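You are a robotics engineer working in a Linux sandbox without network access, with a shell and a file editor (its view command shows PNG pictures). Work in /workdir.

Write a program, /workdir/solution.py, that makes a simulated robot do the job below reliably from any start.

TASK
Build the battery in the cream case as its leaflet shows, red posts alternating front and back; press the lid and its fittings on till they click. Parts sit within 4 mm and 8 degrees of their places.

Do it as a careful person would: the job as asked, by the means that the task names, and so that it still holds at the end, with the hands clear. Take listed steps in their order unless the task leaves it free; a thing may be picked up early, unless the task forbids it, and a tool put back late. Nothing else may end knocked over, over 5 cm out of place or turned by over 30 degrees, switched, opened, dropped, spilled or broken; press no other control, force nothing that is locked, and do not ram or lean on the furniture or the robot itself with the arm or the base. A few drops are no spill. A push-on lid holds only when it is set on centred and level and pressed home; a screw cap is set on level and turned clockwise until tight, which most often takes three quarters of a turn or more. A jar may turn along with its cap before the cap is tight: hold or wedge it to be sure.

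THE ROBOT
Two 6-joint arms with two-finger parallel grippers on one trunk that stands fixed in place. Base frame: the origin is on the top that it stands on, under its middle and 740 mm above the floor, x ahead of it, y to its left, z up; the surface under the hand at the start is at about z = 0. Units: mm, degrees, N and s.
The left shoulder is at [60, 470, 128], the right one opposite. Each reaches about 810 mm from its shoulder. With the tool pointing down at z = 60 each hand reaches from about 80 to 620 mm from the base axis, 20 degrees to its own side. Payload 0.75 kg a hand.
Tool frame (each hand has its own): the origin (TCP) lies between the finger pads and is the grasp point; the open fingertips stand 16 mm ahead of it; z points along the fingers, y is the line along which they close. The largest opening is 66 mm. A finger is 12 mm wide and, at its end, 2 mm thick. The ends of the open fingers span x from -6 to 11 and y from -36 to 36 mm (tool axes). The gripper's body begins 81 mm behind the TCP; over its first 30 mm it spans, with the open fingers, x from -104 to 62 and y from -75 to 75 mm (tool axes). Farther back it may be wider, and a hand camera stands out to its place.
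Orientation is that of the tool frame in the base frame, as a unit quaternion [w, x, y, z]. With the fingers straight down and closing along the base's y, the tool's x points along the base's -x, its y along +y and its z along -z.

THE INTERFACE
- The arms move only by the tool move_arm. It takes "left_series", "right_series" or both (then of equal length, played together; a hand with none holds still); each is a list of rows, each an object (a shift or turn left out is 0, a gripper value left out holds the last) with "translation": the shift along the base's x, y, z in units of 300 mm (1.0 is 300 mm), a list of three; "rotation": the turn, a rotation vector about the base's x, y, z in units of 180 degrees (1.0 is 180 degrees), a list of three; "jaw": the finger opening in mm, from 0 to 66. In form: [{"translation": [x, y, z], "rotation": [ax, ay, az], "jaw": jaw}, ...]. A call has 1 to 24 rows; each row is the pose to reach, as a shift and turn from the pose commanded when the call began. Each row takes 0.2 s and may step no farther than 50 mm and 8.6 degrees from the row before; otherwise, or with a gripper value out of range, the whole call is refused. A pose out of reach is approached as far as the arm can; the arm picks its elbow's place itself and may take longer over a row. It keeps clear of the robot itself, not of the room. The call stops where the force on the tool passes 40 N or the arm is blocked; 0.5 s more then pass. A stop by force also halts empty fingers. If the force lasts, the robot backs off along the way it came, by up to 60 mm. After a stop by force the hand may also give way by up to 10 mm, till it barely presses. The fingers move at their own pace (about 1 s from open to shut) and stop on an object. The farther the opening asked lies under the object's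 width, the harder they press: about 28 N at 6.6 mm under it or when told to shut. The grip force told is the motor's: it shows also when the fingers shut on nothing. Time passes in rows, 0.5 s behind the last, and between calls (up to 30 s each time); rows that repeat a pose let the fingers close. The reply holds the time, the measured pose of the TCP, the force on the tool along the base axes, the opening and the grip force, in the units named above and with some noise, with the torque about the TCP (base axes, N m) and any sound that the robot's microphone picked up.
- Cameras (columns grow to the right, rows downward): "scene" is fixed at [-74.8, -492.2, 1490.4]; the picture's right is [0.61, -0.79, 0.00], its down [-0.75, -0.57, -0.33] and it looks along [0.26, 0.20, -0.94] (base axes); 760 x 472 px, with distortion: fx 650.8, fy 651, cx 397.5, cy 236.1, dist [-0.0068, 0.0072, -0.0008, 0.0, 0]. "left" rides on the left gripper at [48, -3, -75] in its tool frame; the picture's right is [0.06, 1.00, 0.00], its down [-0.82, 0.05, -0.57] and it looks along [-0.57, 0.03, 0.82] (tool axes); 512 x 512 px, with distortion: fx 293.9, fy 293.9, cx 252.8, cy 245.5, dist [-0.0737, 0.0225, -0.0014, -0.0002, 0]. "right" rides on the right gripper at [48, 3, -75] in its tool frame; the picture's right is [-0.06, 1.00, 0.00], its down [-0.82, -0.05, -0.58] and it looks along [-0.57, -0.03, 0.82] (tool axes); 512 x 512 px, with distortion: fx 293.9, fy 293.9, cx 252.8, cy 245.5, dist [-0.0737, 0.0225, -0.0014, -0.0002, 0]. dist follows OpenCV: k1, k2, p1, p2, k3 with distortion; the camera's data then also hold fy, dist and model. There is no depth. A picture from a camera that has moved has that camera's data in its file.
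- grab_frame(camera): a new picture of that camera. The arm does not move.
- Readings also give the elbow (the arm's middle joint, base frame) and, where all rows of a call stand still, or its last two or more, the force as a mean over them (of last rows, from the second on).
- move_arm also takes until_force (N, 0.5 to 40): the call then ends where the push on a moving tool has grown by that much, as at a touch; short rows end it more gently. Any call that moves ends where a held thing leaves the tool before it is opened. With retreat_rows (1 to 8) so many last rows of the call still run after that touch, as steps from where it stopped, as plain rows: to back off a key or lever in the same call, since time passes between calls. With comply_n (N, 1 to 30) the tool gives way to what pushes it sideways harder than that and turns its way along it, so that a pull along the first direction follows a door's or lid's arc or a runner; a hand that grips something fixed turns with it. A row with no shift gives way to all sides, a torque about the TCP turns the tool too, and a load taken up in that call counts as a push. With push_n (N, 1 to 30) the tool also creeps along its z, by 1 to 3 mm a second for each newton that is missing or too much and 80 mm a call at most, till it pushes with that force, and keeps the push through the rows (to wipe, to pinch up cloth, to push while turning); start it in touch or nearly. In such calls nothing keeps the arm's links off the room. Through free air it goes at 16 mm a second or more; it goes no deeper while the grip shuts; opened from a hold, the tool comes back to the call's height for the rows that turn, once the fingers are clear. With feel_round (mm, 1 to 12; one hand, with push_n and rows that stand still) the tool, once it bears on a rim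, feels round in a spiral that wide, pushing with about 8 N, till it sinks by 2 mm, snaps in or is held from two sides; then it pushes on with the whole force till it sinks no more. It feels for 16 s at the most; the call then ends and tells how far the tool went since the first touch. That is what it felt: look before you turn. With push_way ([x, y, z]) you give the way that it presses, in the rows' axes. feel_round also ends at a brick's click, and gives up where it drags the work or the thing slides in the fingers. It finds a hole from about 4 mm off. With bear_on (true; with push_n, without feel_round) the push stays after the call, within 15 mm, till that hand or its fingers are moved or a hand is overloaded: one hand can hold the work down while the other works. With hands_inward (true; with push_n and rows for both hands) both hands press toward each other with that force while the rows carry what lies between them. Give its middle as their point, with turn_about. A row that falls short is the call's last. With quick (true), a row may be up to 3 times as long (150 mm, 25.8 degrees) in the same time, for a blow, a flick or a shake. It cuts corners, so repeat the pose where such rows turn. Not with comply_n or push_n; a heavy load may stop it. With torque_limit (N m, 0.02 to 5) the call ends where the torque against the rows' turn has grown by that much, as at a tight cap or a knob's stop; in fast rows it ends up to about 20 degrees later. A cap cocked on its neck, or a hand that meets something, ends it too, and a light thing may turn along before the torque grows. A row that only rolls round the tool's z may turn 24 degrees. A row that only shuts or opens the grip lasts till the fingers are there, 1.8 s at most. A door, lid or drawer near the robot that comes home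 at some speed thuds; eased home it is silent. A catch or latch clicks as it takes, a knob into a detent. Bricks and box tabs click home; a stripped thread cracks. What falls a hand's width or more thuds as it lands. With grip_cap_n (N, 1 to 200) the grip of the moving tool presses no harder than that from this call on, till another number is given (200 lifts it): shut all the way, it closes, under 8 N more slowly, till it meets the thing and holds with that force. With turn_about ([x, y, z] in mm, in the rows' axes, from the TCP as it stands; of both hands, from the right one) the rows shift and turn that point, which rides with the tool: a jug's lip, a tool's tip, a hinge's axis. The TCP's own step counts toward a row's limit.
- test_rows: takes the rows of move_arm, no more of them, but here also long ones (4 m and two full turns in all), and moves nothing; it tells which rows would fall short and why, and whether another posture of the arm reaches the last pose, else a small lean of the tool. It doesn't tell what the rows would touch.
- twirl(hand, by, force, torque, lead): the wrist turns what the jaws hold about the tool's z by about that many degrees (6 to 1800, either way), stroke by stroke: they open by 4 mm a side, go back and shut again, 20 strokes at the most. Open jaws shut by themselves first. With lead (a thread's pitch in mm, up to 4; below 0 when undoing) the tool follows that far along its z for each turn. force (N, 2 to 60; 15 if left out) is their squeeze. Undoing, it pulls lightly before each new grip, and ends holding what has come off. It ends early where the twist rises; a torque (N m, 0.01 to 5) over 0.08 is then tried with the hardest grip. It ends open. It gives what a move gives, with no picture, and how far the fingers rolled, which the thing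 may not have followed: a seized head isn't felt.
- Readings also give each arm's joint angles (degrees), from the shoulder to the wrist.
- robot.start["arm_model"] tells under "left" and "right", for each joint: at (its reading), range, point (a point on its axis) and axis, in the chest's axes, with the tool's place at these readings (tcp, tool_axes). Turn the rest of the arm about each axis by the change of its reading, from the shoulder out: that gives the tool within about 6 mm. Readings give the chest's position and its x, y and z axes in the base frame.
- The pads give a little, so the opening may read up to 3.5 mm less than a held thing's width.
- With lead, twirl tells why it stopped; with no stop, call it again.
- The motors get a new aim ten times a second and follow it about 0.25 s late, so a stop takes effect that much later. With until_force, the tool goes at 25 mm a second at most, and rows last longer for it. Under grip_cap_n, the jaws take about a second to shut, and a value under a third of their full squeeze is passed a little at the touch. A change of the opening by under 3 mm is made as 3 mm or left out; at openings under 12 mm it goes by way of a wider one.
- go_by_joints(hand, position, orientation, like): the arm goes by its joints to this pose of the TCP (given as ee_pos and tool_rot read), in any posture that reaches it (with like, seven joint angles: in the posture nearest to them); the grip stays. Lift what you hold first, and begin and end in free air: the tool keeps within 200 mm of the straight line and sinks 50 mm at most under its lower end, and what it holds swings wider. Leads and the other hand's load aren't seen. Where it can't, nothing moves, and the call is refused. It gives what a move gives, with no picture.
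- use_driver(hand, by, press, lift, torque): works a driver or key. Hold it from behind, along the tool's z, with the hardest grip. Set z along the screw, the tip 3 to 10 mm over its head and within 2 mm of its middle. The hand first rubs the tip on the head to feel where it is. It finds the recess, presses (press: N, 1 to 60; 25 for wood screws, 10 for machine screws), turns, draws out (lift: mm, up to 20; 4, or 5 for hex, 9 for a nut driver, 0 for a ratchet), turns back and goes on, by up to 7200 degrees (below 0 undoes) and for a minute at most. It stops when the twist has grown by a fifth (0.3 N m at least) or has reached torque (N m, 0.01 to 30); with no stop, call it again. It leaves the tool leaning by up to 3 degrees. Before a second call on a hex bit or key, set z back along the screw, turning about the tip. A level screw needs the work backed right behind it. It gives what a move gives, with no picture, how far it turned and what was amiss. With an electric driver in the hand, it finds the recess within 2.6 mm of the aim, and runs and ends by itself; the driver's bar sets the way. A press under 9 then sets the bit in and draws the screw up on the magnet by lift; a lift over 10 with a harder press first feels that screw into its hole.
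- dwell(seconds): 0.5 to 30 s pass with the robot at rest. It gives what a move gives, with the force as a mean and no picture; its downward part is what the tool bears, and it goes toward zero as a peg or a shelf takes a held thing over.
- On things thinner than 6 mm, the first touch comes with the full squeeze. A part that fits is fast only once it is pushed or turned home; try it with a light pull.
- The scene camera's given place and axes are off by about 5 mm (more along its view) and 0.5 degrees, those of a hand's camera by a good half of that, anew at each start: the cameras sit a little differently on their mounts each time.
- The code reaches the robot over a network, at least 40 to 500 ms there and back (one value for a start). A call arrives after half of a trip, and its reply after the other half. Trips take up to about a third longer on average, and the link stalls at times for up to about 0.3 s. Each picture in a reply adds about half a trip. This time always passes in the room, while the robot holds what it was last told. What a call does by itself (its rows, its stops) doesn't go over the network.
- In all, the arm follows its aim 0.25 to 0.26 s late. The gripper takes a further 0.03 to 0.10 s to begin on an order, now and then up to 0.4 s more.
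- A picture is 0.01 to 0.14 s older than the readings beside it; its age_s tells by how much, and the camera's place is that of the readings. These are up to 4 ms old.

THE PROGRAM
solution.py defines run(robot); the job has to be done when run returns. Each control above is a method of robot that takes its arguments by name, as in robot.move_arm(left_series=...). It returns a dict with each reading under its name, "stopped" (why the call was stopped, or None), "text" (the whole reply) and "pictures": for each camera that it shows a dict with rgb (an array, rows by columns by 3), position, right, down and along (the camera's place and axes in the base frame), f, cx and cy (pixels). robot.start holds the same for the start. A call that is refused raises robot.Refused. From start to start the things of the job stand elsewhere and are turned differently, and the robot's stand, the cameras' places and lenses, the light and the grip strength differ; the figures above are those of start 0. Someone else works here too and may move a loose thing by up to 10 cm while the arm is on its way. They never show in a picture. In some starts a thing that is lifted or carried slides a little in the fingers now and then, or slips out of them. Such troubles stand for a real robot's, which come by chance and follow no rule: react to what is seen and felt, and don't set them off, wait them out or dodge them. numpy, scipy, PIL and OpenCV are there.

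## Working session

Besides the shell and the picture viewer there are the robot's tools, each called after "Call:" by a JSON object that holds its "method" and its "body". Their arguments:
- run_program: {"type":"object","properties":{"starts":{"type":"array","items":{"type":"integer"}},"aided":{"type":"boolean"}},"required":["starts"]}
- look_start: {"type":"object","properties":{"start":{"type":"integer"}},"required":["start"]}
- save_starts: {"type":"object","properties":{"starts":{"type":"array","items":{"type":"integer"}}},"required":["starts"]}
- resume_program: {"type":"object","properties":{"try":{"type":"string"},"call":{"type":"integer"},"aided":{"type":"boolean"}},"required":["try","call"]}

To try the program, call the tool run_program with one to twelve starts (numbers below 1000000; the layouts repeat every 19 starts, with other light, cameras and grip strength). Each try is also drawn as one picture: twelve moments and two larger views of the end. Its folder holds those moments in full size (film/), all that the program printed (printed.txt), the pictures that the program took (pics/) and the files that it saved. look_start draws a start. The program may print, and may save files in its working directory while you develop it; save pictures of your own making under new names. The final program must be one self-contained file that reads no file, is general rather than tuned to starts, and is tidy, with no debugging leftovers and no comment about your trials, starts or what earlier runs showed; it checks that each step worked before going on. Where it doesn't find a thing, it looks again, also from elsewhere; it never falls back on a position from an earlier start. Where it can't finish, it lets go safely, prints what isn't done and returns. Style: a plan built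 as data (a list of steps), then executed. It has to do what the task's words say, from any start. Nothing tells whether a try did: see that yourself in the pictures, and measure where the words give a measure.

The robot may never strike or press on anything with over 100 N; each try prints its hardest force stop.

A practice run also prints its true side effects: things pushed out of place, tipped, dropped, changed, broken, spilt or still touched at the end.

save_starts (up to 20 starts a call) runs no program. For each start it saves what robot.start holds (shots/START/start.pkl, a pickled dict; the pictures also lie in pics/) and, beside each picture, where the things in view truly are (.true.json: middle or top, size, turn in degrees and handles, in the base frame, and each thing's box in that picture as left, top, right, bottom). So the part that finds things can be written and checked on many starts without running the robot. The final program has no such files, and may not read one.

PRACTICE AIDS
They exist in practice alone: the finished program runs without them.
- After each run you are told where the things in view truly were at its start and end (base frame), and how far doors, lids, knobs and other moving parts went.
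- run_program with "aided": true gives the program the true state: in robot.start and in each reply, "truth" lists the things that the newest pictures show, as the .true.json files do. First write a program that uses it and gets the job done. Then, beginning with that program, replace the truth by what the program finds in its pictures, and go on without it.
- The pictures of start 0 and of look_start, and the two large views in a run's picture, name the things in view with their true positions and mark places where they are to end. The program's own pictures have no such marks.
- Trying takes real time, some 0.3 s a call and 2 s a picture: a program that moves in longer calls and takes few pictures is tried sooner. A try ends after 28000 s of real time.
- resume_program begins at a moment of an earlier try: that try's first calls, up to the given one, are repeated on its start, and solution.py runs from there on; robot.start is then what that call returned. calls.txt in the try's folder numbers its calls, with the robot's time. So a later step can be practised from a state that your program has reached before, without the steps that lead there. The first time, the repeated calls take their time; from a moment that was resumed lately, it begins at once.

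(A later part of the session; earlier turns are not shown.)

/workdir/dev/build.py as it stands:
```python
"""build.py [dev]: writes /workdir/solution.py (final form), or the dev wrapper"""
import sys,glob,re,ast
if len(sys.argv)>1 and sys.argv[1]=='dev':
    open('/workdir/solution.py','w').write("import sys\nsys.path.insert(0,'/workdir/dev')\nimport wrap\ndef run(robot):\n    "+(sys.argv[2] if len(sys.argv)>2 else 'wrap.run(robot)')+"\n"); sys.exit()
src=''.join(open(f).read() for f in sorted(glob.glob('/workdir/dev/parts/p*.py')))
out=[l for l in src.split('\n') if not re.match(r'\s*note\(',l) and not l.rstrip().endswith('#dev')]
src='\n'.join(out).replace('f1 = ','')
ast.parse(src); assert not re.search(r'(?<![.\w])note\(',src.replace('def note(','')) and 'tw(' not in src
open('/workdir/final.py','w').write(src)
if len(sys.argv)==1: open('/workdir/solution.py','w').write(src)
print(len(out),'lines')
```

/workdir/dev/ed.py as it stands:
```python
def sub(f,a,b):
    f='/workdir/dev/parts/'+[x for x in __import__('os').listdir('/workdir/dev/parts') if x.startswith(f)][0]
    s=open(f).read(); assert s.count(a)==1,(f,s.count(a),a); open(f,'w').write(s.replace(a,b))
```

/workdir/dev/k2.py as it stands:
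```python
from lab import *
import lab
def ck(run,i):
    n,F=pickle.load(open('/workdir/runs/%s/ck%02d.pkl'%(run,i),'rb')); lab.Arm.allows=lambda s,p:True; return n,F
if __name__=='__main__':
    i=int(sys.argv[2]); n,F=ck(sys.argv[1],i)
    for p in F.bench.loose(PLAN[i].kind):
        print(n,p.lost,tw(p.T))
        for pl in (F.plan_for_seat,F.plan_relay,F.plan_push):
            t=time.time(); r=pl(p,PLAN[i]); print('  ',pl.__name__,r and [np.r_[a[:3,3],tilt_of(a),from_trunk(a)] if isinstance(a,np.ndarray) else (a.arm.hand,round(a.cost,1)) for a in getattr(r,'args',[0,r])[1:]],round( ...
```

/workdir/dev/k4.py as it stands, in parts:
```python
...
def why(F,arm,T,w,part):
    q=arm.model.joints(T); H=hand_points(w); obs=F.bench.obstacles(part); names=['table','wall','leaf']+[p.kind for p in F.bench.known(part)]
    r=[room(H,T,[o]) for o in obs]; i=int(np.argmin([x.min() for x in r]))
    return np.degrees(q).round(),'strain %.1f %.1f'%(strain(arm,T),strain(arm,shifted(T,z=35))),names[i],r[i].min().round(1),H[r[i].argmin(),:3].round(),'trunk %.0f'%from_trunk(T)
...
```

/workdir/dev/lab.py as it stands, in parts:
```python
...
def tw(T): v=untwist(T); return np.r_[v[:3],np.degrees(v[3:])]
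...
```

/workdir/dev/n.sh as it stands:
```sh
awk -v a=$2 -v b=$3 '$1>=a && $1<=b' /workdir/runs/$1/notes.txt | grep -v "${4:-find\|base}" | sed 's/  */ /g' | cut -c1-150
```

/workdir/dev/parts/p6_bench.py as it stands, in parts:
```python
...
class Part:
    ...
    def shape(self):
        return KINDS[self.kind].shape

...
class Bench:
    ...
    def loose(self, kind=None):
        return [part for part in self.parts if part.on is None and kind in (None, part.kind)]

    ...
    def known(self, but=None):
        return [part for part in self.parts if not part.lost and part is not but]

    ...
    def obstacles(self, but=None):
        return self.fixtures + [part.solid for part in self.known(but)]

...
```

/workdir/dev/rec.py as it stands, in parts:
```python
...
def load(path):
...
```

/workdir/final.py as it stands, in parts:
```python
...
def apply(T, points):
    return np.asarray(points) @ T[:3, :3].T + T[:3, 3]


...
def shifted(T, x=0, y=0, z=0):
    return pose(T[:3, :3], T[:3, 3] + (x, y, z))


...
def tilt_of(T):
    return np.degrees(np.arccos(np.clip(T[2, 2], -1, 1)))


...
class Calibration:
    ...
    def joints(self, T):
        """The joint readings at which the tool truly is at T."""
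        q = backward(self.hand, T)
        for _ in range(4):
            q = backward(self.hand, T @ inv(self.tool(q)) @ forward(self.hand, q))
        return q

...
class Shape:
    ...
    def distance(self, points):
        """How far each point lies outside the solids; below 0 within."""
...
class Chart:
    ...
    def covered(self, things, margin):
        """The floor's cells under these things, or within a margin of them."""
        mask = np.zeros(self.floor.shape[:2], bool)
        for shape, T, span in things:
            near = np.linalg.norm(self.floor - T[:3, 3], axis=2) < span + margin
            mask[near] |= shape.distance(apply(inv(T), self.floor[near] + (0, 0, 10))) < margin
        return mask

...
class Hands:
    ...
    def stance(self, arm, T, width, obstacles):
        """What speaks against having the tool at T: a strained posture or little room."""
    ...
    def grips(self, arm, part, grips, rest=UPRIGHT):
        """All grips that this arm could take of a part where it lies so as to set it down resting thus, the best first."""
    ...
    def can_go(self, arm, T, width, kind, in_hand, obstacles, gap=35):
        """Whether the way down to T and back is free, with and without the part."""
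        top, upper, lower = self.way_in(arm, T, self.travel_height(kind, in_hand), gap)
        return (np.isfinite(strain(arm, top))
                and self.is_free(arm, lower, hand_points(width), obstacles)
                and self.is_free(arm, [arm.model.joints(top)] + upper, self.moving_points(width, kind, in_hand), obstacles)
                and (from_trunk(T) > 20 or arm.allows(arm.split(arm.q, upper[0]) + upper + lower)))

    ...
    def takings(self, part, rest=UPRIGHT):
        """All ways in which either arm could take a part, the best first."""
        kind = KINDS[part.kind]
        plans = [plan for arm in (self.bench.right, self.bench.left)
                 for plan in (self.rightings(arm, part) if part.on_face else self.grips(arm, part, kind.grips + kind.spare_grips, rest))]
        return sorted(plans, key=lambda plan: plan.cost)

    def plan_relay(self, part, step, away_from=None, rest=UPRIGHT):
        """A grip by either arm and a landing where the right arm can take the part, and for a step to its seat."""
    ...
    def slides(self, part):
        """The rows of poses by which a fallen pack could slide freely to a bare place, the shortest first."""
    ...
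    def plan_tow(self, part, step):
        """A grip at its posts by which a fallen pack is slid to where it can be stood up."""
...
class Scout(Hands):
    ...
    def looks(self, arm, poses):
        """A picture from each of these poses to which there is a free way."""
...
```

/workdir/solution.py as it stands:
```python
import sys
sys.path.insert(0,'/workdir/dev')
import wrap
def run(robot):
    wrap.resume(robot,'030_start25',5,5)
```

Call:
{"method": "resume_program", "body": {"try": "030_start25", "call": 397, "aided": true}}

```text
start 25: the program ran to its end; ended at 636 s after 73 calls; force stops 0; side effects: none; picture: runs/033_start25/film.png
truly, at the start (base frame, mm): empty battery case middle [262.0, -135.0, 46.0], turned -92.0 degrees; plate pack middle [459.0, 145.0, 52.0], turned 10.0 degrees; plate pack middle [167.0, 89.0, 52.0], turned -35.0 degrees; plate pack middle [140.0, -181.0, 52.0], turned -164.0 degrees; plate pack middle [161.0, 242.0, 52.0], turned 59.0 degrees; plate pack middle [480.0, 51.0, 52.0], turned -162.0 degrees; plate pack middle [241.0, 13.0, 52.0], turned 97.0 degrees; cell link middle [385.0, -261.0, 5.0], turned 160.0 degrees; cell link middle [352.0, -324.0, 5.0], turned 16.0 degrees; cell link middle [58.0, -191.0, 5.0], turned -30.0 degrees; cell link middle [170.0, 7.0, 5.0], turned -100.0 degrees; cell link middle [206.0, -532.0, 5.0], turned -11.0 degrees; terminal pillar middle [228.0, -285.0, 20.0], turned 47.0 degrees; terminal pillar middle [185.0, -471.0, 20.0], turned -9.0 degrees; blue battery lid middle [460.0, -119.0, 20.0], turned -93.0 degrees; yellow vent strip middle [142.0, -60.0, 10.0], turned -21.0 degrees
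truly, at the end (base frame, mm): empty battery case middle [262.0, -134.0, 46.0], turned -92.0 degrees; plate pack middle [261.0, -148.0, 57.0], turned 88.0 degrees; plate pack middle [262.0, -176.0, 57.0], turned -92.0 degrees; plate pack middle [264.0, -63.0, 57.0], turned -92.0 degrees; plate pack middle [264.0, -93.0, 57.0], turned 88.0 degrees; plate pack middle [508.0, 27.0, 12.0], turned 123.0 degrees; plate pack middle [262.0, -121.0, 57.0], turned -92.0 degrees; cell link middle [385.0, -261.0, 5.0], turned 160.0 degrees; cell link middle [352.0, -324.0, 5.0], turned 16.0 degrees; cell link middle [58.0, -191.0, 5.0], turned -30.0 degrees; cell link middle [170.0, 7.0, 5.0], turned -100.0 degrees; cell link middle [206.0, -532.0, 5.0], turned -11.0 degrees; terminal pillar middle [228.0, -285.0, 20.0], turned 47.0 degrees; terminal pillar middle [185.0, -471.0, 20.0], turned -9.0 degrees; blue battery lid middle [460.0, -119.0, 20.0], turned -93.0 degrees; yellow vent strip middle [142.0, -60.0, 10.0], turned -21.0 degrees
Traceback (most recent call last):
  File "/workdir/dev/wrap.py", line 39, in resume
    for step in lab.PLAN[i:last+1]: F.carry_out(step)
                                    ~~~~~~~~~~~^^^^^^
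  File "/workdir/dev/wrap.py", line 24, in co2
    note('STEP',i,step.name,'cpu %.0f'%time.process_time()); return co(self,step,*a,**k)
                                                                    ~~^^^^^^^^^^^^^^^^^^
  File "/workdir/dev/parts/p9_job.py", line 246, in carry_out
    raise Trouble(troubles[-1])
lab.Trouble: no pack can be gripped where it lies
```

```bash
cd /workdir/dev; cat > q3.py <<'E'
"""top view of beliefs and bare spots"""
from k2 import *
def top(F,extra=(),f='/tmp/a.png'):
    im=np.full((720,1200,3),90,np.uint8); uv=lambda p:(int(430-p[1]),int(660-p[0]))
    for x,y,r in F.bench.spots:
        if r>0: cv2.circle(im,uv((x,y)),int(r),(200,220,200),-1)
    for T,kind,c in [(p.T,p.kind,(255,0,0)) for p in F.bench.known()]+[(T,'pack',(0,0,255)) for T in extra]:
        for q in apply(T,KINDS[kind].points): cv2.circle(im,uv(q),1,c,-1)
    cv2.imwrite(f,im)
if __name__=='__main__':
    n,F=pickle.load(open('/workdir/runs/%s/ckend.pkl'%sys.argv[1],'rb')); top(F)
E
python3 q3.py 033_start25
```

```text
(no output)
```

View /tmp/a.png

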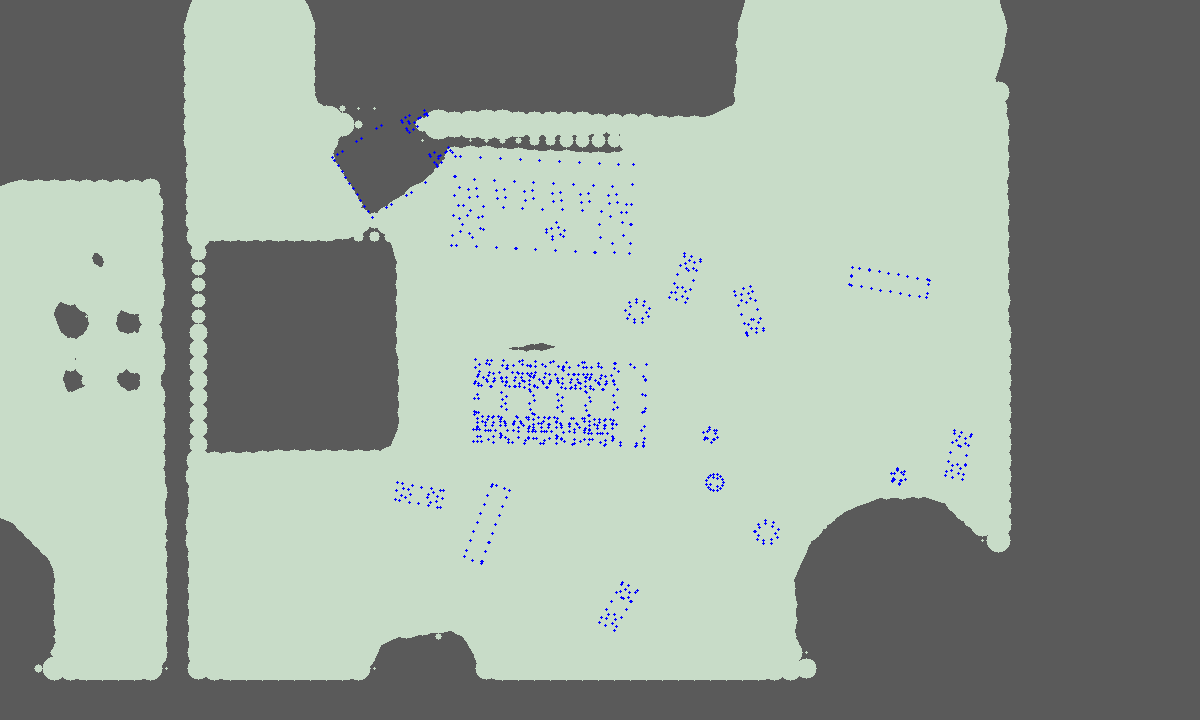

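```bash
cd /workdir/dev; cat > e91.py <<'E'
from ed import sub
sub('p6_','''        mat |= chart.covered([part.solid for part in self.known() if abs(part.T[2, 3]) < 3], 12)
''','''        for part in self.known():
            if abs(part.T[2, 3]) < 3:
                mat |= chart.covered([part.solid], 24 if part in (self.case, self.lid) else 12)
''')
E
python3 e91.py; cat > q2.py <<'E'
from k2 import *
from k4 import why
from q3 import top
n,F=pickle.load(open('/workdir/runs/033_start25/ckend.pkl','rb')); lab.Arm.allows=lambda s,p:True
p=F.bench.loose('pack')[0]; F.bench.lid.lost=True; O=p.T
B=F.bench; near=B.lid.shape.distance(apply(inv(B.lid.T),np.c_[B.spots[:,:2],0*B.spots[:,0]+10]))<12; B.spots[near,2]=np.maximum(B.spots[near,2],25)
others=F.bench.obstacles(p); arm=B.right
G=F.grips(arm,p,TOWING,p.T); print(len(G)); g=G[0]; print(tw(g.hold),tilt_of(p.T@g.hold)); X=[]
for poses in F.slides(p):
    p.T=poses[-1]; a=F.takings(p); X.append(p.T)
    print(len(poses),apply(p.T,(0,0,85)).round(),a and round(a[0].cost,1),*why(F,arm,p.T@g.hold,g.grip.opening,p),flush=True)
    p.T=O
top(F,X)
E
timeout 500 python3 q2.py | cut -c1-200 | head -50
```

```text
1
[  10.64   25.87   97.24   18.3  -103.8    14.04] 154.61175006469514
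3 [519.  42.  12.] [] [ 45.  58.  39.  10.  61. -84.] strain inf inf table -0.2 [ 8. 14. 16.] trunk 361
3 [501.  38.  12.] [] [ 46.  53.  49.  10.  56. -84.] strain 2.7 inf table -0.2 [ 8. 14. 16.] trunk 344
7 [500.  37.  12.] [] [ 52.  51.  51. -11.  53. -34.] strain 2.3 3.0 table -0.2 [ 8. 14. 16.] trunk 307
7 [501.   5.  12.] [] [  38.   62.   30.   21.   78. -124.] strain inf inf table -0.2 [ 8. 14. 16.] trunk 419
7 [500. -33.  12.] [] [ 48.  39.  74. -10.  42. -38.] strain 0.0 0.0 table -0.2 [ 8. 14. 16.] trunk 309
10 [500.  67.  12.] [] [ 54.  60.  35. -11.  61. -33.] strain inf inf table -0.2 [ 8. 14. 16.] trunk 309
10 [467.  58.  12.] [] [ 56.  51.  52. -13.  53. -29.] strain 2.1 2.7 table -0.2 [ 8. 14. 16.] trunk 276
10 [467. -54.  12.] [] [ 49.  33.  87. -11.  36. -35.] strain 0.0 0.0 table -0.2 [ 8. 14. 16.] trunk 281
10 [500. -63.  12.] [] [ 45.  35.  82.  -9.  38. -41.] strain 0.0 0.0 table -0.2 [ 8. 14. 16.] trunk 315
10 [469. -79.  12.] [] [  38.   31.   89.   18.   40. -100.] strain 0.0 0.0 table -0.2 [ 8. 14. 16.] trunk 328
10 [463. -22.  12.] [] [ 57.  45.  64. -27.  58.  13.] strain 0.4 0.7 table -0.2 [ 8. 14. 16.] trunk 265
13 [425. -24.  12.] [] [ 61.  40.  73. -28.  56.  18.] strain 0.0 0.0 table -0.2 [ 8. 14. 16.] trunk 226
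13 [500. 102.  12.] [] [ 56.  72.  11. -11.  73. -33.] strain inf inf table -0.2 [ 8. 14. 16.] trunk 311
13 [450. -85.  12.] [] [ 48.  27.  97. -12.  32. -35.] strain 0.0 0.0 table -0.2 [ 8. 14. 16.] trunk 272
13 [500. -98.  12.] [] [ 42.  31.  89.  -7.  35. -45.] strain 0.0 0.0 table -0.2 [ 8. 14. 16.] trunk 324
14 [ 519. -133.   12.] [] [  29.   33.   85.   21.   44. -110.] strain 0.0 0.0 table -0.2 [ 8. 14. 16.] trunk 335
17 [481. 108.  12.] [] [ 62.  72.  11. -24.  84.   7.] strain inf inf table -0.2 [ 8. 14. 16.] trunk 309
17 [500. 142.  12.] 13.6 [ 58.  72.  11. -12.  73. -31.] strain inf inf table -0.2 [ 8. 14. 16.] trunk 319
17 [ 500. -138.   12.] [] [ 38.  27.  97.  -4.  31. -50.] strain 0.0 0.0 table -0.2 [ 8. 14. 16.] trunk 314
21 [481. 148.  12.] [] [ 64.  73.  11. -25.  84.   9.] strain inf inf table -0.2 [ 8. 14. 16.] trunk 297
```

```bash
cd /workdir/dev; cat > e91.py <<'E'
from ed import sub
sub('p7','(0, 35, 65, 100, 140), range','(0, 35, 65, 100, 140, 185), range')
E
python3 e91.py; timeout 500 python3 q2.py | cut -c1-200 | tail -8; python3 build.py dev "wrap.resume(robot,'030_start25',5,5)"
```

```text
13 [500. -98.  12.] [] [ 42.  31.  89.  -7.  35. -45.] strain 0.0 0.0 table -0.2 [ 8. 14. 16.] trunk 324
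14 [ 519. -133.   12.] [] [  29.   33.   85.   21.   44. -110.] strain 0.0 0.0 table -0.2 [ 8. 14. 16.] trunk 335
17 [481. 108.  12.] [] [ 62.  72.  11. -24.  84.   7.] strain inf inf table -0.2 [ 8. 14. 16.] trunk 309
17 [500. 142.  12.] 13.6 [ 58.  72.  11. -12.  73. -31.] strain inf inf table -0.2 [ 8. 14. 16.] trunk 319
17 [ 500. -138.   12.] [] [ 38.  27.  97.  -4.  31. -50.] strain 0.0 0.0 table -0.2 [ 8. 14. 16.] trunk 314
21 [481. 148.  12.] [] [ 64.  73.  11. -25.  84.   9.] strain inf inf table -0.2 [ 8. 14. 16.] trunk 297
22 [ 407. -158.   12.] 2.0 [ 45.  15. 117. -11.  23. -38.] strain 0.6 0.0 case -21.3 [  1.  75. -85.] trunk 235
25 [ 388. -152.   12.] 4.8 [ 56.  19. 110. -35.  40.  24.] strain 0.0 0.0 case -40.7 [ 20.  75. -70.] trunk 218
```

```bash
cd /workdir/dev; cat > e91.py <<'E'
from ed import sub
sub('p7','''        """A grip at its posts by which a fallen pack is slid to where it can be stood up."""''','''        """A grip at its posts by which a fallen pack is slid to where it can be stood up, or at least nearer."""''')
sub('p7','''            after, part.T = self.takings(part), origin
            costs = [plan.cost + self.stance(''','''            gain = np.subtract(*(np.linalg.norm(apply(T, (0, 0, 52)) - SHOULDER['right']) for T in (origin, part.T)))
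            after, part.T = [plan.cost for plan in self.takings(part)] + [50 - gain / 10] * bool(gain > 60), origin
            costs = [plan.cost + self.stance(''')
sub('p7','options.append((cost + after[0].cost + len(poses) / 4, plan, poses))','options.append((cost + after[0] + len(poses) / 4, plan, poses))')
sub('p7','            if len(options) == 6:','            if sum(option[0] < 25 for option in options) == 6:')
E
python3 e91.py
```

```text
(no output)
```

Call:
{"method": "resume_program", "body": {"try": "030_start25", "call": 397, "aided": true}}

```text
start 25: the program ran to its end; ended at 640 s after 73 calls; force stops 0; side effects: none; picture: runs/034_start25/film.png
truly, at the start (base frame, mm): empty battery case middle [262.0, -135.0, 46.0], turned -92.0 degrees; plate pack middle [459.0, 145.0, 52.0], turned 10.0 degrees; plate pack middle [167.0, 89.0, 52.0], turned -35.0 degrees; plate pack middle [140.0, -181.0, 52.0], turned -164.0 degrees; plate pack middle [161.0, 242.0, 52.0], turned 59.0 degrees; plate pack middle [480.0, 51.0, 52.0], turned -162.0 degrees; plate pack middle [241.0, 13.0, 52.0], turned 97.0 degrees; cell link middle [385.0, -261.0, 5.0], turned 160.0 degrees; cell link middle [352.0, -324.0, 5.0], turned 16.0 degrees; cell link middle [58.0, -191.0, 5.0], turned -30.0 degrees; cell link middle [170.0, 7.0, 5.0], turned -100.0 degrees; cell link middle [206.0, -532.0, 5.0], turned -11.0 degrees; terminal pillar middle [228.0, -285.0, 20.0], turned 47.0 degrees; terminal pillar middle [185.0, -471.0, 20.0], turned -9.0 degrees; blue battery lid middle [460.0, -119.0, 20.0], turned -93.0 degrees; yellow vent strip middle [142.0, -60.0, 10.0], turned -21.0 degrees
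truly, at the end (base frame, mm): empty battery case middle [262.0, -134.0, 46.0], turned -92.0 degrees; plate pack middle [261.0, -148.0, 57.0], turned 88.0 degrees; plate pack middle [262.0, -176.0, 57.0], turned -92.0 degrees; plate pack middle [264.0, -63.0, 57.0], turned -92.0 degrees; plate pack middle [264.0, -93.0, 57.0], turned 88.0 degrees; plate pack middle [508.0, 27.0, 12.0], turned 123.0 degrees; plate pack middle [262.0, -121.0, 57.0], turned -92.0 degrees; cell link middle [385.0, -261.0, 5.0], turned 160.0 degrees; cell link middle [352.0, -324.0, 5.0], turned 16.0 degrees; cell link middle [58.0, -191.0, 5.0], turned -30.0 degrees; cell link middle [170.0, 7.0, 5.0], turned -100.0 degrees; cell link middle [206.0, -532.0, 5.0], turned -11.0 degrees; terminal pillar middle [228.0, -285.0, 20.0], turned 47.0 degrees; terminal pillar middle [185.0, -471.0, 20.0], turned -9.0 degrees; blue battery lid middle [460.0, -119.0, 20.0], turned -93.0 degrees; yellow vent strip middle [142.0, -60.0, 10.0], turned -21.0 degrees
Traceback (most recent call last):
  File "/workdir/dev/wrap.py", line 39, in resume
    for step in lab.PLAN[i:last+1]: F.carry_out(step)
                                    ~~~~~~~~~~~^^^^^^
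  File "/workdir/dev/wrap.py", line 24, in co2
    note('STEP',i,step.name,'cpu %.0f'%time.process_time()); return co(self,step,*a,**k)
                                                                    ~~^^^^^^^^^^^^^^^^^^
  File "/workdir/dev/parts/p9_job.py", line 246, in carry_out
    raise Trouble(troubles[-1])
lab.Trouble: no pack can be gripped where it lies
```

```bash
cd /workdir/dev; ./n.sh 034_start25 0 2000 base
```

```text
 397 558 STEP 5 pack in cell 6 cpu 1
 397 558 TROUBLE pack in cell 6 no pack can be gripped where it lies
 469 627 TROUBLE pack in cell 6 no pack can be gripped where it lies
 469 627 Traceback (most recent call last):
 469 627 END cpu 23
```

```bash
cd /workdir/dev; cat > q2.py <<'E'
from k2 import *
from k4 import why
from q3 import top
n,F=pickle.load(open('/workdir/runs/034_start25/ckend.pkl','rb')); lab.Arm.allows=lambda s,p:True
p=F.bench.loose('pack')[0]; print('lid relay',F.plan_relay(F.bench.lid,None,p) is not None, len(F.takings(F.bench.lid)), F.bench.spots[:,2].max()); F.bench.lid.lost=True; O=p.T
B=F.bench
others=F.bench.obstacles(p); arm=B.right
G=F.grips(arm,p,TOWING,p.T); print(len(G)); r=F.plan_tow(p,PLAN[5]); print(r and apply(r.args[2][-1],(0,0,85)))
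E
timeout 500 python3 q2.py | cut -c1-200 | head -50
```

```text
lid relay True 6 237.42972
1
None
```

```bash
cd /workdir/dev; cat >> q2.py <<'E'
g=G[0];X=[]
print(F.can_go(arm,O@g.hold,g.grip.opening,None,None,others))
for poses in F.slides(p):
    p.T=poses[-1]; X.append(p.T)
    print(len(poses),apply(p.T,(0,0,85)).round(),*why(F,arm,p.T@g.hold,g.grip.opening,p),flush=True)
    p.T=O
top(F,X)
E
timeout 500 python3 q2.py | cut -c1-200 | head -50
```

```text
lid relay True 6 237.42972
1
None
True
3 [519.  42.  12.] [ 45.  58.  39.  10.  61. -84.] strain inf inf table -0.2 [ 8. 14. 16.] trunk 361
3 [501.  37.  12.] [ 46.  53.  49.  10.  56. -84.] strain 2.7 inf table -0.2 [ 8. 14. 16.] trunk 344
3 [519. -28.  12.] [ 39.  45.  64.  14.  50. -94.] strain 0.4 0.6 table -0.2 [ 8. 14. 16.] trunk 374
7 [500.  37.  12.] [ 52.  51.  51. -11.  53. -34.] strain 2.2 3.0 table -0.2 [ 8. 14. 16.] trunk 307
7 [500. -33.  12.] [ 48.  39.  74. -10.  42. -38.] strain 0.0 0.0 table -0.2 [ 8. 14. 16.] trunk 309
10 [500.  67.  12.] [ 54.  60.  35. -11.  61. -33.] strain inf inf table -0.2 [ 8. 14. 16.] trunk 308
10 [467.  58.  12.] [ 56.  51.  52. -13.  53. -29.] strain 2.0 2.7 table -0.2 [ 8. 14. 16.] trunk 276
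10 [467. -55.  12.] [ 49.  33.  87. -11.  36. -35.] strain 0.0 0.0 table -0.2 [ 8. 14. 16.] trunk 281
10 [500. -63.  12.] [ 45.  35.  82.  -9.  38. -41.] strain 0.0 0.0 table -0.2 [ 8. 14. 16.] trunk 315
10 [463. -22.  12.] [ 57.  45.  64. -27.  58.  13.] strain 0.4 0.6 table -0.2 [ 8. 14. 16.] trunk 265
13 [500. 102.  12.] [ 56.  72.  11. -11.  73. -33.] strain inf inf table -0.2 [ 8. 14. 16.] trunk 311
13 [450. -85.  12.] [ 48.  27.  97. -12.  32. -35.] strain 0.0 0.0 table -0.2 [ 8. 14. 16.] trunk 272
13 [500. -98.  12.] [ 42.  31.  89.  -7.  34. -45.] strain 0.0 0.0 table -0.2 [ 8. 14. 16.] trunk 324
14 [ 519. -133.   12.] [  29.   33.   85.   21.   44. -110.] strain 0.0 0.0 table -0.2 [ 8. 14. 16.] trunk 334
17 [481. 108.  12.] [ 62.  72.  11. -24.  84.   7.] strain inf inf table -0.2 [ 8. 14. 16.] trunk 309
17 [500. 142.  12.] [ 58.  72.  11. -12.  73. -31.] strain inf inf table -0.2 [ 8. 14. 16.] trunk 319
17 [ 500. -138.   12.] [ 38.  27.  97.  -4.  31. -50.] strain 0.0 0.0 table -0.2 [ 8. 14. 16.] trunk 314
25 [ 388. -152.   12.] [ 56.  19. 110. -35.  40.  24.] strain 0.0 0.0 case -40.9 [ 20.  75. -70.] trunk 218
```

```bash
cd /workdir/dev; cat > e91.py <<'E'
from ed import sub
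sub('p7','np.sign(origin[2, 0]), 11.5, 52)','np.sign(origin[2, 0]), 13.5, 52)')
sub('p7','arm.model.joints(shifted(T @ plan.hold, z=1)) for T in poses], free=False)','arm.model.joints(T @ plan.hold) for T in poses], free=False)')
E
python3 e91.py; timeout 500 python3 q2.py | cut -c1-200 | head -3
```

```text
lid relay True 6 237.42972
1
[449.58 -84.96  13.5 ]
```

Call:
{"method": "resume_program", "body": {"try": "030_start25", "call": 397, "aided": true}}

```text
start 25: the program ran to its end; ended at 724 s after 120 calls; force stops 0; side effects: none; picture: runs/035_start25/film.png
truly, at the start (base frame, mm): empty battery case middle [262.0, -135.0, 46.0], turned -92.0 degrees; plate pack middle [459.0, 145.0, 52.0], turned 10.0 degrees; plate pack middle [167.0, 89.0, 52.0], turned -35.0 degrees; plate pack middle [140.0, -181.0, 52.0], turned -164.0 degrees; plate pack middle [161.0, 242.0, 52.0], turned 59.0 degrees; plate pack middle [480.0, 51.0, 52.0], turned -162.0 degrees; plate pack middle [241.0, 13.0, 52.0], turned 97.0 degrees; cell link middle [385.0, -261.0, 5.0], turned 160.0 degrees; cell link middle [352.0, -324.0, 5.0], turned 16.0 degrees; cell link middle [58.0, -191.0, 5.0], turned -30.0 degrees; cell link middle [170.0, 7.0, 5.0], turned -100.0 degrees; cell link middle [206.0, -532.0, 5.0], turned -11.0 degrees; terminal pillar middle [228.0, -285.0, 20.0], turned 47.0 degrees; terminal pillar middle [185.0, -471.0, 20.0], turned -9.0 degrees; blue battery lid middle [460.0, -119.0, 20.0], turned -93.0 degrees; yellow vent strip middle [142.0, -60.0, 10.0], turned -21.0 degrees
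truly, at the end (base frame, mm): empty battery case middle [262.0, -134.0, 46.0], turned -92.0 degrees; plate pack middle [261.0, -148.0, 57.0], turned 88.0 degrees; plate pack middle [262.0, -176.0, 57.0], turned -92.0 degrees; plate pack middle [264.0, -63.0, 57.0], turned -92.0 degrees; plate pack middle [264.0, -93.0, 57.0], turned 88.0 degrees; plate pack middle [259.0, -205.0, 57.0], turned 88.0 degrees; plate pack middle [262.0, -121.0, 57.0], turned -92.0 degrees; cell link middle [385.0, -261.0, 5.0], turned 160.0 degrees; cell link middle [352.0, -324.0, 5.0], turned 16.0 degrees; cell link middle [58.0, -191.0, 5.0], turned -31.0 degrees; cell link middle [170.0, 7.0, 5.0], turned -100.0 degrees; cell link middle [206.0, -532.0, 5.0], turned -11.0 degrees; terminal pillar middle [228.0, -285.0, 20.0], turned 47.0 degrees; terminal pillar middle [185.0, -471.0, 20.0], turned -9.0 degrees; blue battery lid middle [-3.0, -189.0, 20.0], turned 150.0 degrees; yellow vent strip middle [142.0, -60.0, 10.0], turned -21.0 degrees
```

```bash
cd /workdir/dev; ./n.sh 035_start25 0 2000 base
```

```text
 397 558 STEP 5 pack in cell 6 cpu 1
 397 558 relay lid [ 454.78 -113.24 0.44 0.16 -0.13 -92.61] right 26 170 [ -8. -184. 0. 0. 0. 150.]
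 400 567 confirm lid 0.82 341 0.82 341 [-0.72 -0.3 0.06 -0.11 -0.01 -0.06]
 402 569 confirm lid 0.83 598 0.84 254 [-0.12 0.03 -0.08 -0.05 -0.06 -0.01]
 410 576 confirm lid 0.78 210 0.79 210 [ 0.21 0.18 0.36 0.06 -0.08 0.03]
 413 580 held 0.76 -> 0.80 [-0.08 0.22 0.24 0.03 0.01 -0.01]
 423 599 confirm lid 0.81 359 0.81 359 [-1.36 3.06 -0.24 -0.15 -0.09 0.31]
 423 599 tow [471.84 77.08 13.3 93.08 -50.67 93.87] right 8 105 155 [474.76 43.86 13.5 41.9 -82.75 41.9 ]
 427 611 confirm pack 0.51 170 0.51 170 [ 0.35 1.38 1.1 -0.31 1.31 -0.71]
 429 613 confirm pack 0.55 321 0.67 151 [-1.46 -1.46 -1.44 0.12 -1.24 -0.37]
 436 620 confirm pack 0.7 254 0.7 103 [ 0.01 -0.96 -0.25 -0.49 -0.24 0.19]
 442 629 confirm pack 0.54 154 0.55 154 [ 3.16 2.69 -1.75 1.4 -0.32 -1.83]
 442 629 tow [474.39 42.93 12.72 43.78 -81.69 41.29] right 58 105 165 [395.06 -33.48 13.5 69.02 -69.45 69.02]
 445 638 confirm pack 0.63 169 0.62 169 [ 0.35 -0.12 0.18 -0.22 0.41 0.36]
 447 640 confirm pack 0.61 337 0.65 168 [-0.64 -0.68 -0.58 -0.11 -0.53 0.66]
 453 646 confirm pack 0.56 339 0.65 171 [-0.13 0.09 -0.03 -0.2 -0.05 0.36]
 459 656 confirm pack 0.59 170 0.59 170 [ 2.87 0.51 -2.13 0.31 0.46 -1.09]
 459 656 relay pack [396.55 -31.28 12.84 69.47 -68.03 68.57] right 58 160 [ 440. -392. 0. 0. 0. 60.]
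 462 661 confirm pack 0.63 143 0.63 144 [-0.02 0.05 0.05 -0.04 0.18 0.6 ]
 464 663 confirm pack 0.66 313 0.68 169 [-0.64 -0.16 -0.5 0.02 -0.55 0.18]
 471 669 confirm pack 0.68 340 0.67 171 [ 0.07 -0.29 -0.29 -0.15 -0.27 0.13]
 480 681 held 0.14 -> 0.72 [-3.86 -0. 1.24 -0.01 0.43 -0.19]
 488 692 confirm pack 0.74 174 0.74 174 [-0.62 -0.15 -0.27 -0.45 0.62 0.2 ]
 488 692 direct [ 440.39 -391.53 1.25 -0.29 0.06 59.92] 0.3 180
 492 699 confirm pack 0.63 179 0.63 178 [-0.1 0.01 -0.48 0.02 -0.33 0.27]
 494 700 confirm pack 0.64 350 0.68 172 [ 0.01 -0.28 0.11 -0.09 -0.01 -0.1 ]
 498 703 confirm pack 0.68 167 0.68 167 [-0.07 0.11 0.55 0.11 0.12 -0.08]
 501 707 held 0.50 -> 0.64 [-0.35 0.45 0.64 -0.18 0.07 -0.1 ]
 503 710 held 0.43 -> 0.67 [ 0.21 0.13 2.01 0.23 -0.15 -0.11]
 505 712 see 0.66 [-0.08 -0.35 9.35 0.2 -0.1 -0.3 ]
 507 715 see 0.65 [-3.62 2.58 2.11 0.11 -0.37 -0.23]
 509 716 see 0.68 [ 0.83 -0.7 7.22 -0.41 -1.12 -0.19]
 510 717 sunk 6.5 [-3.2, -3.3, -6.1]
 512 719 lowered 0.74 [ 0.45 0.82 -0.34 0.1 -0. 0.04] [-0.3, 1.3, 9.9] None
 516 723 inspect 0.44 56 [-0.13 0.21 -0.57 -0.14 -0.03 -0.38]
 516 723 END cpu 29
```

```bash
cd /workdir/dev; cat > e91.py <<'E'
from ed import sub
sub('p7','for r in (0, radius) for a in np.arange(0, 6.2, .4)])','for r in np.linspace(0, radius, 5) for a in np.arange(0, 6.2, .3)])')
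E
python3 e91.py; ./n.sh 030_start30 855 960 'base\|confirm'; grep -n "TROUBLE" ../runs/030_start34/notes.txt
```

```text
 855 1014 see 0.54 [-2.65 -0.35 9.45 0.29 0.12 0.29]
 857 1017 held 0.40 -> 0.57 [-1.88 0.07 2.55 -0.01 -0. -0. ]
 857 1017 see 0.57 [-1.05 0.02 0.39 0.19 0.22 0.39]
 859 1020 see 0.54 [ 0.72 -0.43 6.37 0.82 0.21 -0.08]
 860 1022 sunk 1.8 [1.2, 1.6, 4.1]
 861 1023 sunk 6.2 [-0.4, -1.1, 1.5]
 863 1024 held 0.62 -> 0.75 [-0.17 -0.22 0.2 -0.01 0.01 0. ]
 863 1024 lowered 0.75 [ 0.99 0.35 -1.18 -0.07 -0.22 -0.13] [7.7, 12.7, 2.0] None
 864 1026 press 12 [0.8, 0.0, 6.8] [ 0.66 -1.44 4. 0.29 0.48 -0.01] 5
 865 1027 press 19 [2.5, 2.2, 22.0] [ 0.13 -0.06 0.2 -0. 0. 0. ] 5
 866 1028 press 25 [1.3, 3.2, 26.4] [ 0.13 -0.06 0.21 0.11 0.02 0.13] 5
 867 1029 press 29 [1.5, 1.0, 25.4] [-0.12 -0.02 3.92 0.27 0.4 0.34] 5
 868 1030 press 32 [-1.0, -1.0, 29.5] [ 0.48 0.1 1.72 0.07 0.24 -0.11] 5
 869 1031 press 35 [0.9, 1.4, 36.0] [-0. 0. 0.1 0. -0. 0. ] 5
 874 1037 inspect 0.62 54 [ 1.3 -1.19 -0.18 0.04 0.02 0. ]
 882 1045 press 12 [-0.9, -0.3, 7.2] [ 1.34 -0.43 3.53 0.21 0.61 0. ] 5
 883 1046 press 19 [-3.1, -4.5, 19.5] [-0.02 0.14 0.3 -0.1 -0.05 0.15] 5
 884 1047 press 25 [-1.2, -2.3, 26.9] [-0. -0. 0.1 0. -0. 0. ] 5
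 885 1048 press 29 [-1.0, -2.2, 31.3] [-0. -0. 0.1 0. -0. 0. ] 5
 886 1050 press 32 [-1.1, -0.2, 32.7] [ 0.06 0.08 0. -0. 0. 0. ] 5
 887 1050 press 35 [-0.9, -3.1, 32.2] [ 0.08 -0.06 0. -0.05 0.1 0.1 ] 5
 891 1054 inspect 0.62 54 [ 0.45 -1.16 0.19 0.05 -0.03 -0. ]
 891 1054 TROUBLE black cap the black cap does not sit home
 891 1054 direct [290.09 -63.44 115.2 0.03 0.11 -38.29] 0.4 180
 905 1069 held 0.34 -> 0.72 [-2.88 0.25 6.77 -0.16 2.2 0. ]
 908 1075 held 0.46 -> 0.69 [ 1.63 0.12 -2.39 -0.01 0.01 0. ]
 910 1076 see 0.65 [ 0.35 -1.13 9.83 -0.48 0.09 -0.08]
 912 1080 see 0.47 [ 0.89 2.99 3.06 -0.09 -0.12 -0.18]
 914 1083 see 0.62 [-0.45 -0.44 6.01 -1.34 0.34 -0.17]
 915 1084 sunk 3.8 [-1.4, -2.5, 2.1]
 917 1085 lowered 0.61 [-0.49 -1.25 -0.25 -0.4 0.07 -0.16] [0.8, 1.4, 5.0] None
 918 1087 press 12 [1.0, 2.5, 8.8] [-0.24 0.29 2.64 -0. 0.48 -0.06] 5
 919 1088 press 19 [3.8, 8.5, 21.4] [-0.29 0.03 1.61 0. 0. 0.15] 6
 924 1093 inspect 0.57 72 [-0.13 -0.85 0.79 0.17 -0.17 -0. ]
 926 1097 END cpu 106
93: 205  275 TROUBLE pack in cell 5 the pack cannot be seated as it is held
481: 936 1177 TROUBLE black cap the black cap is not where it was
```

```bash
cd /workdir/dev
rm -rf ../runs/03[234]_start25/rgb*.bin; python3 build.py dev
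```

```text
(no output)
```

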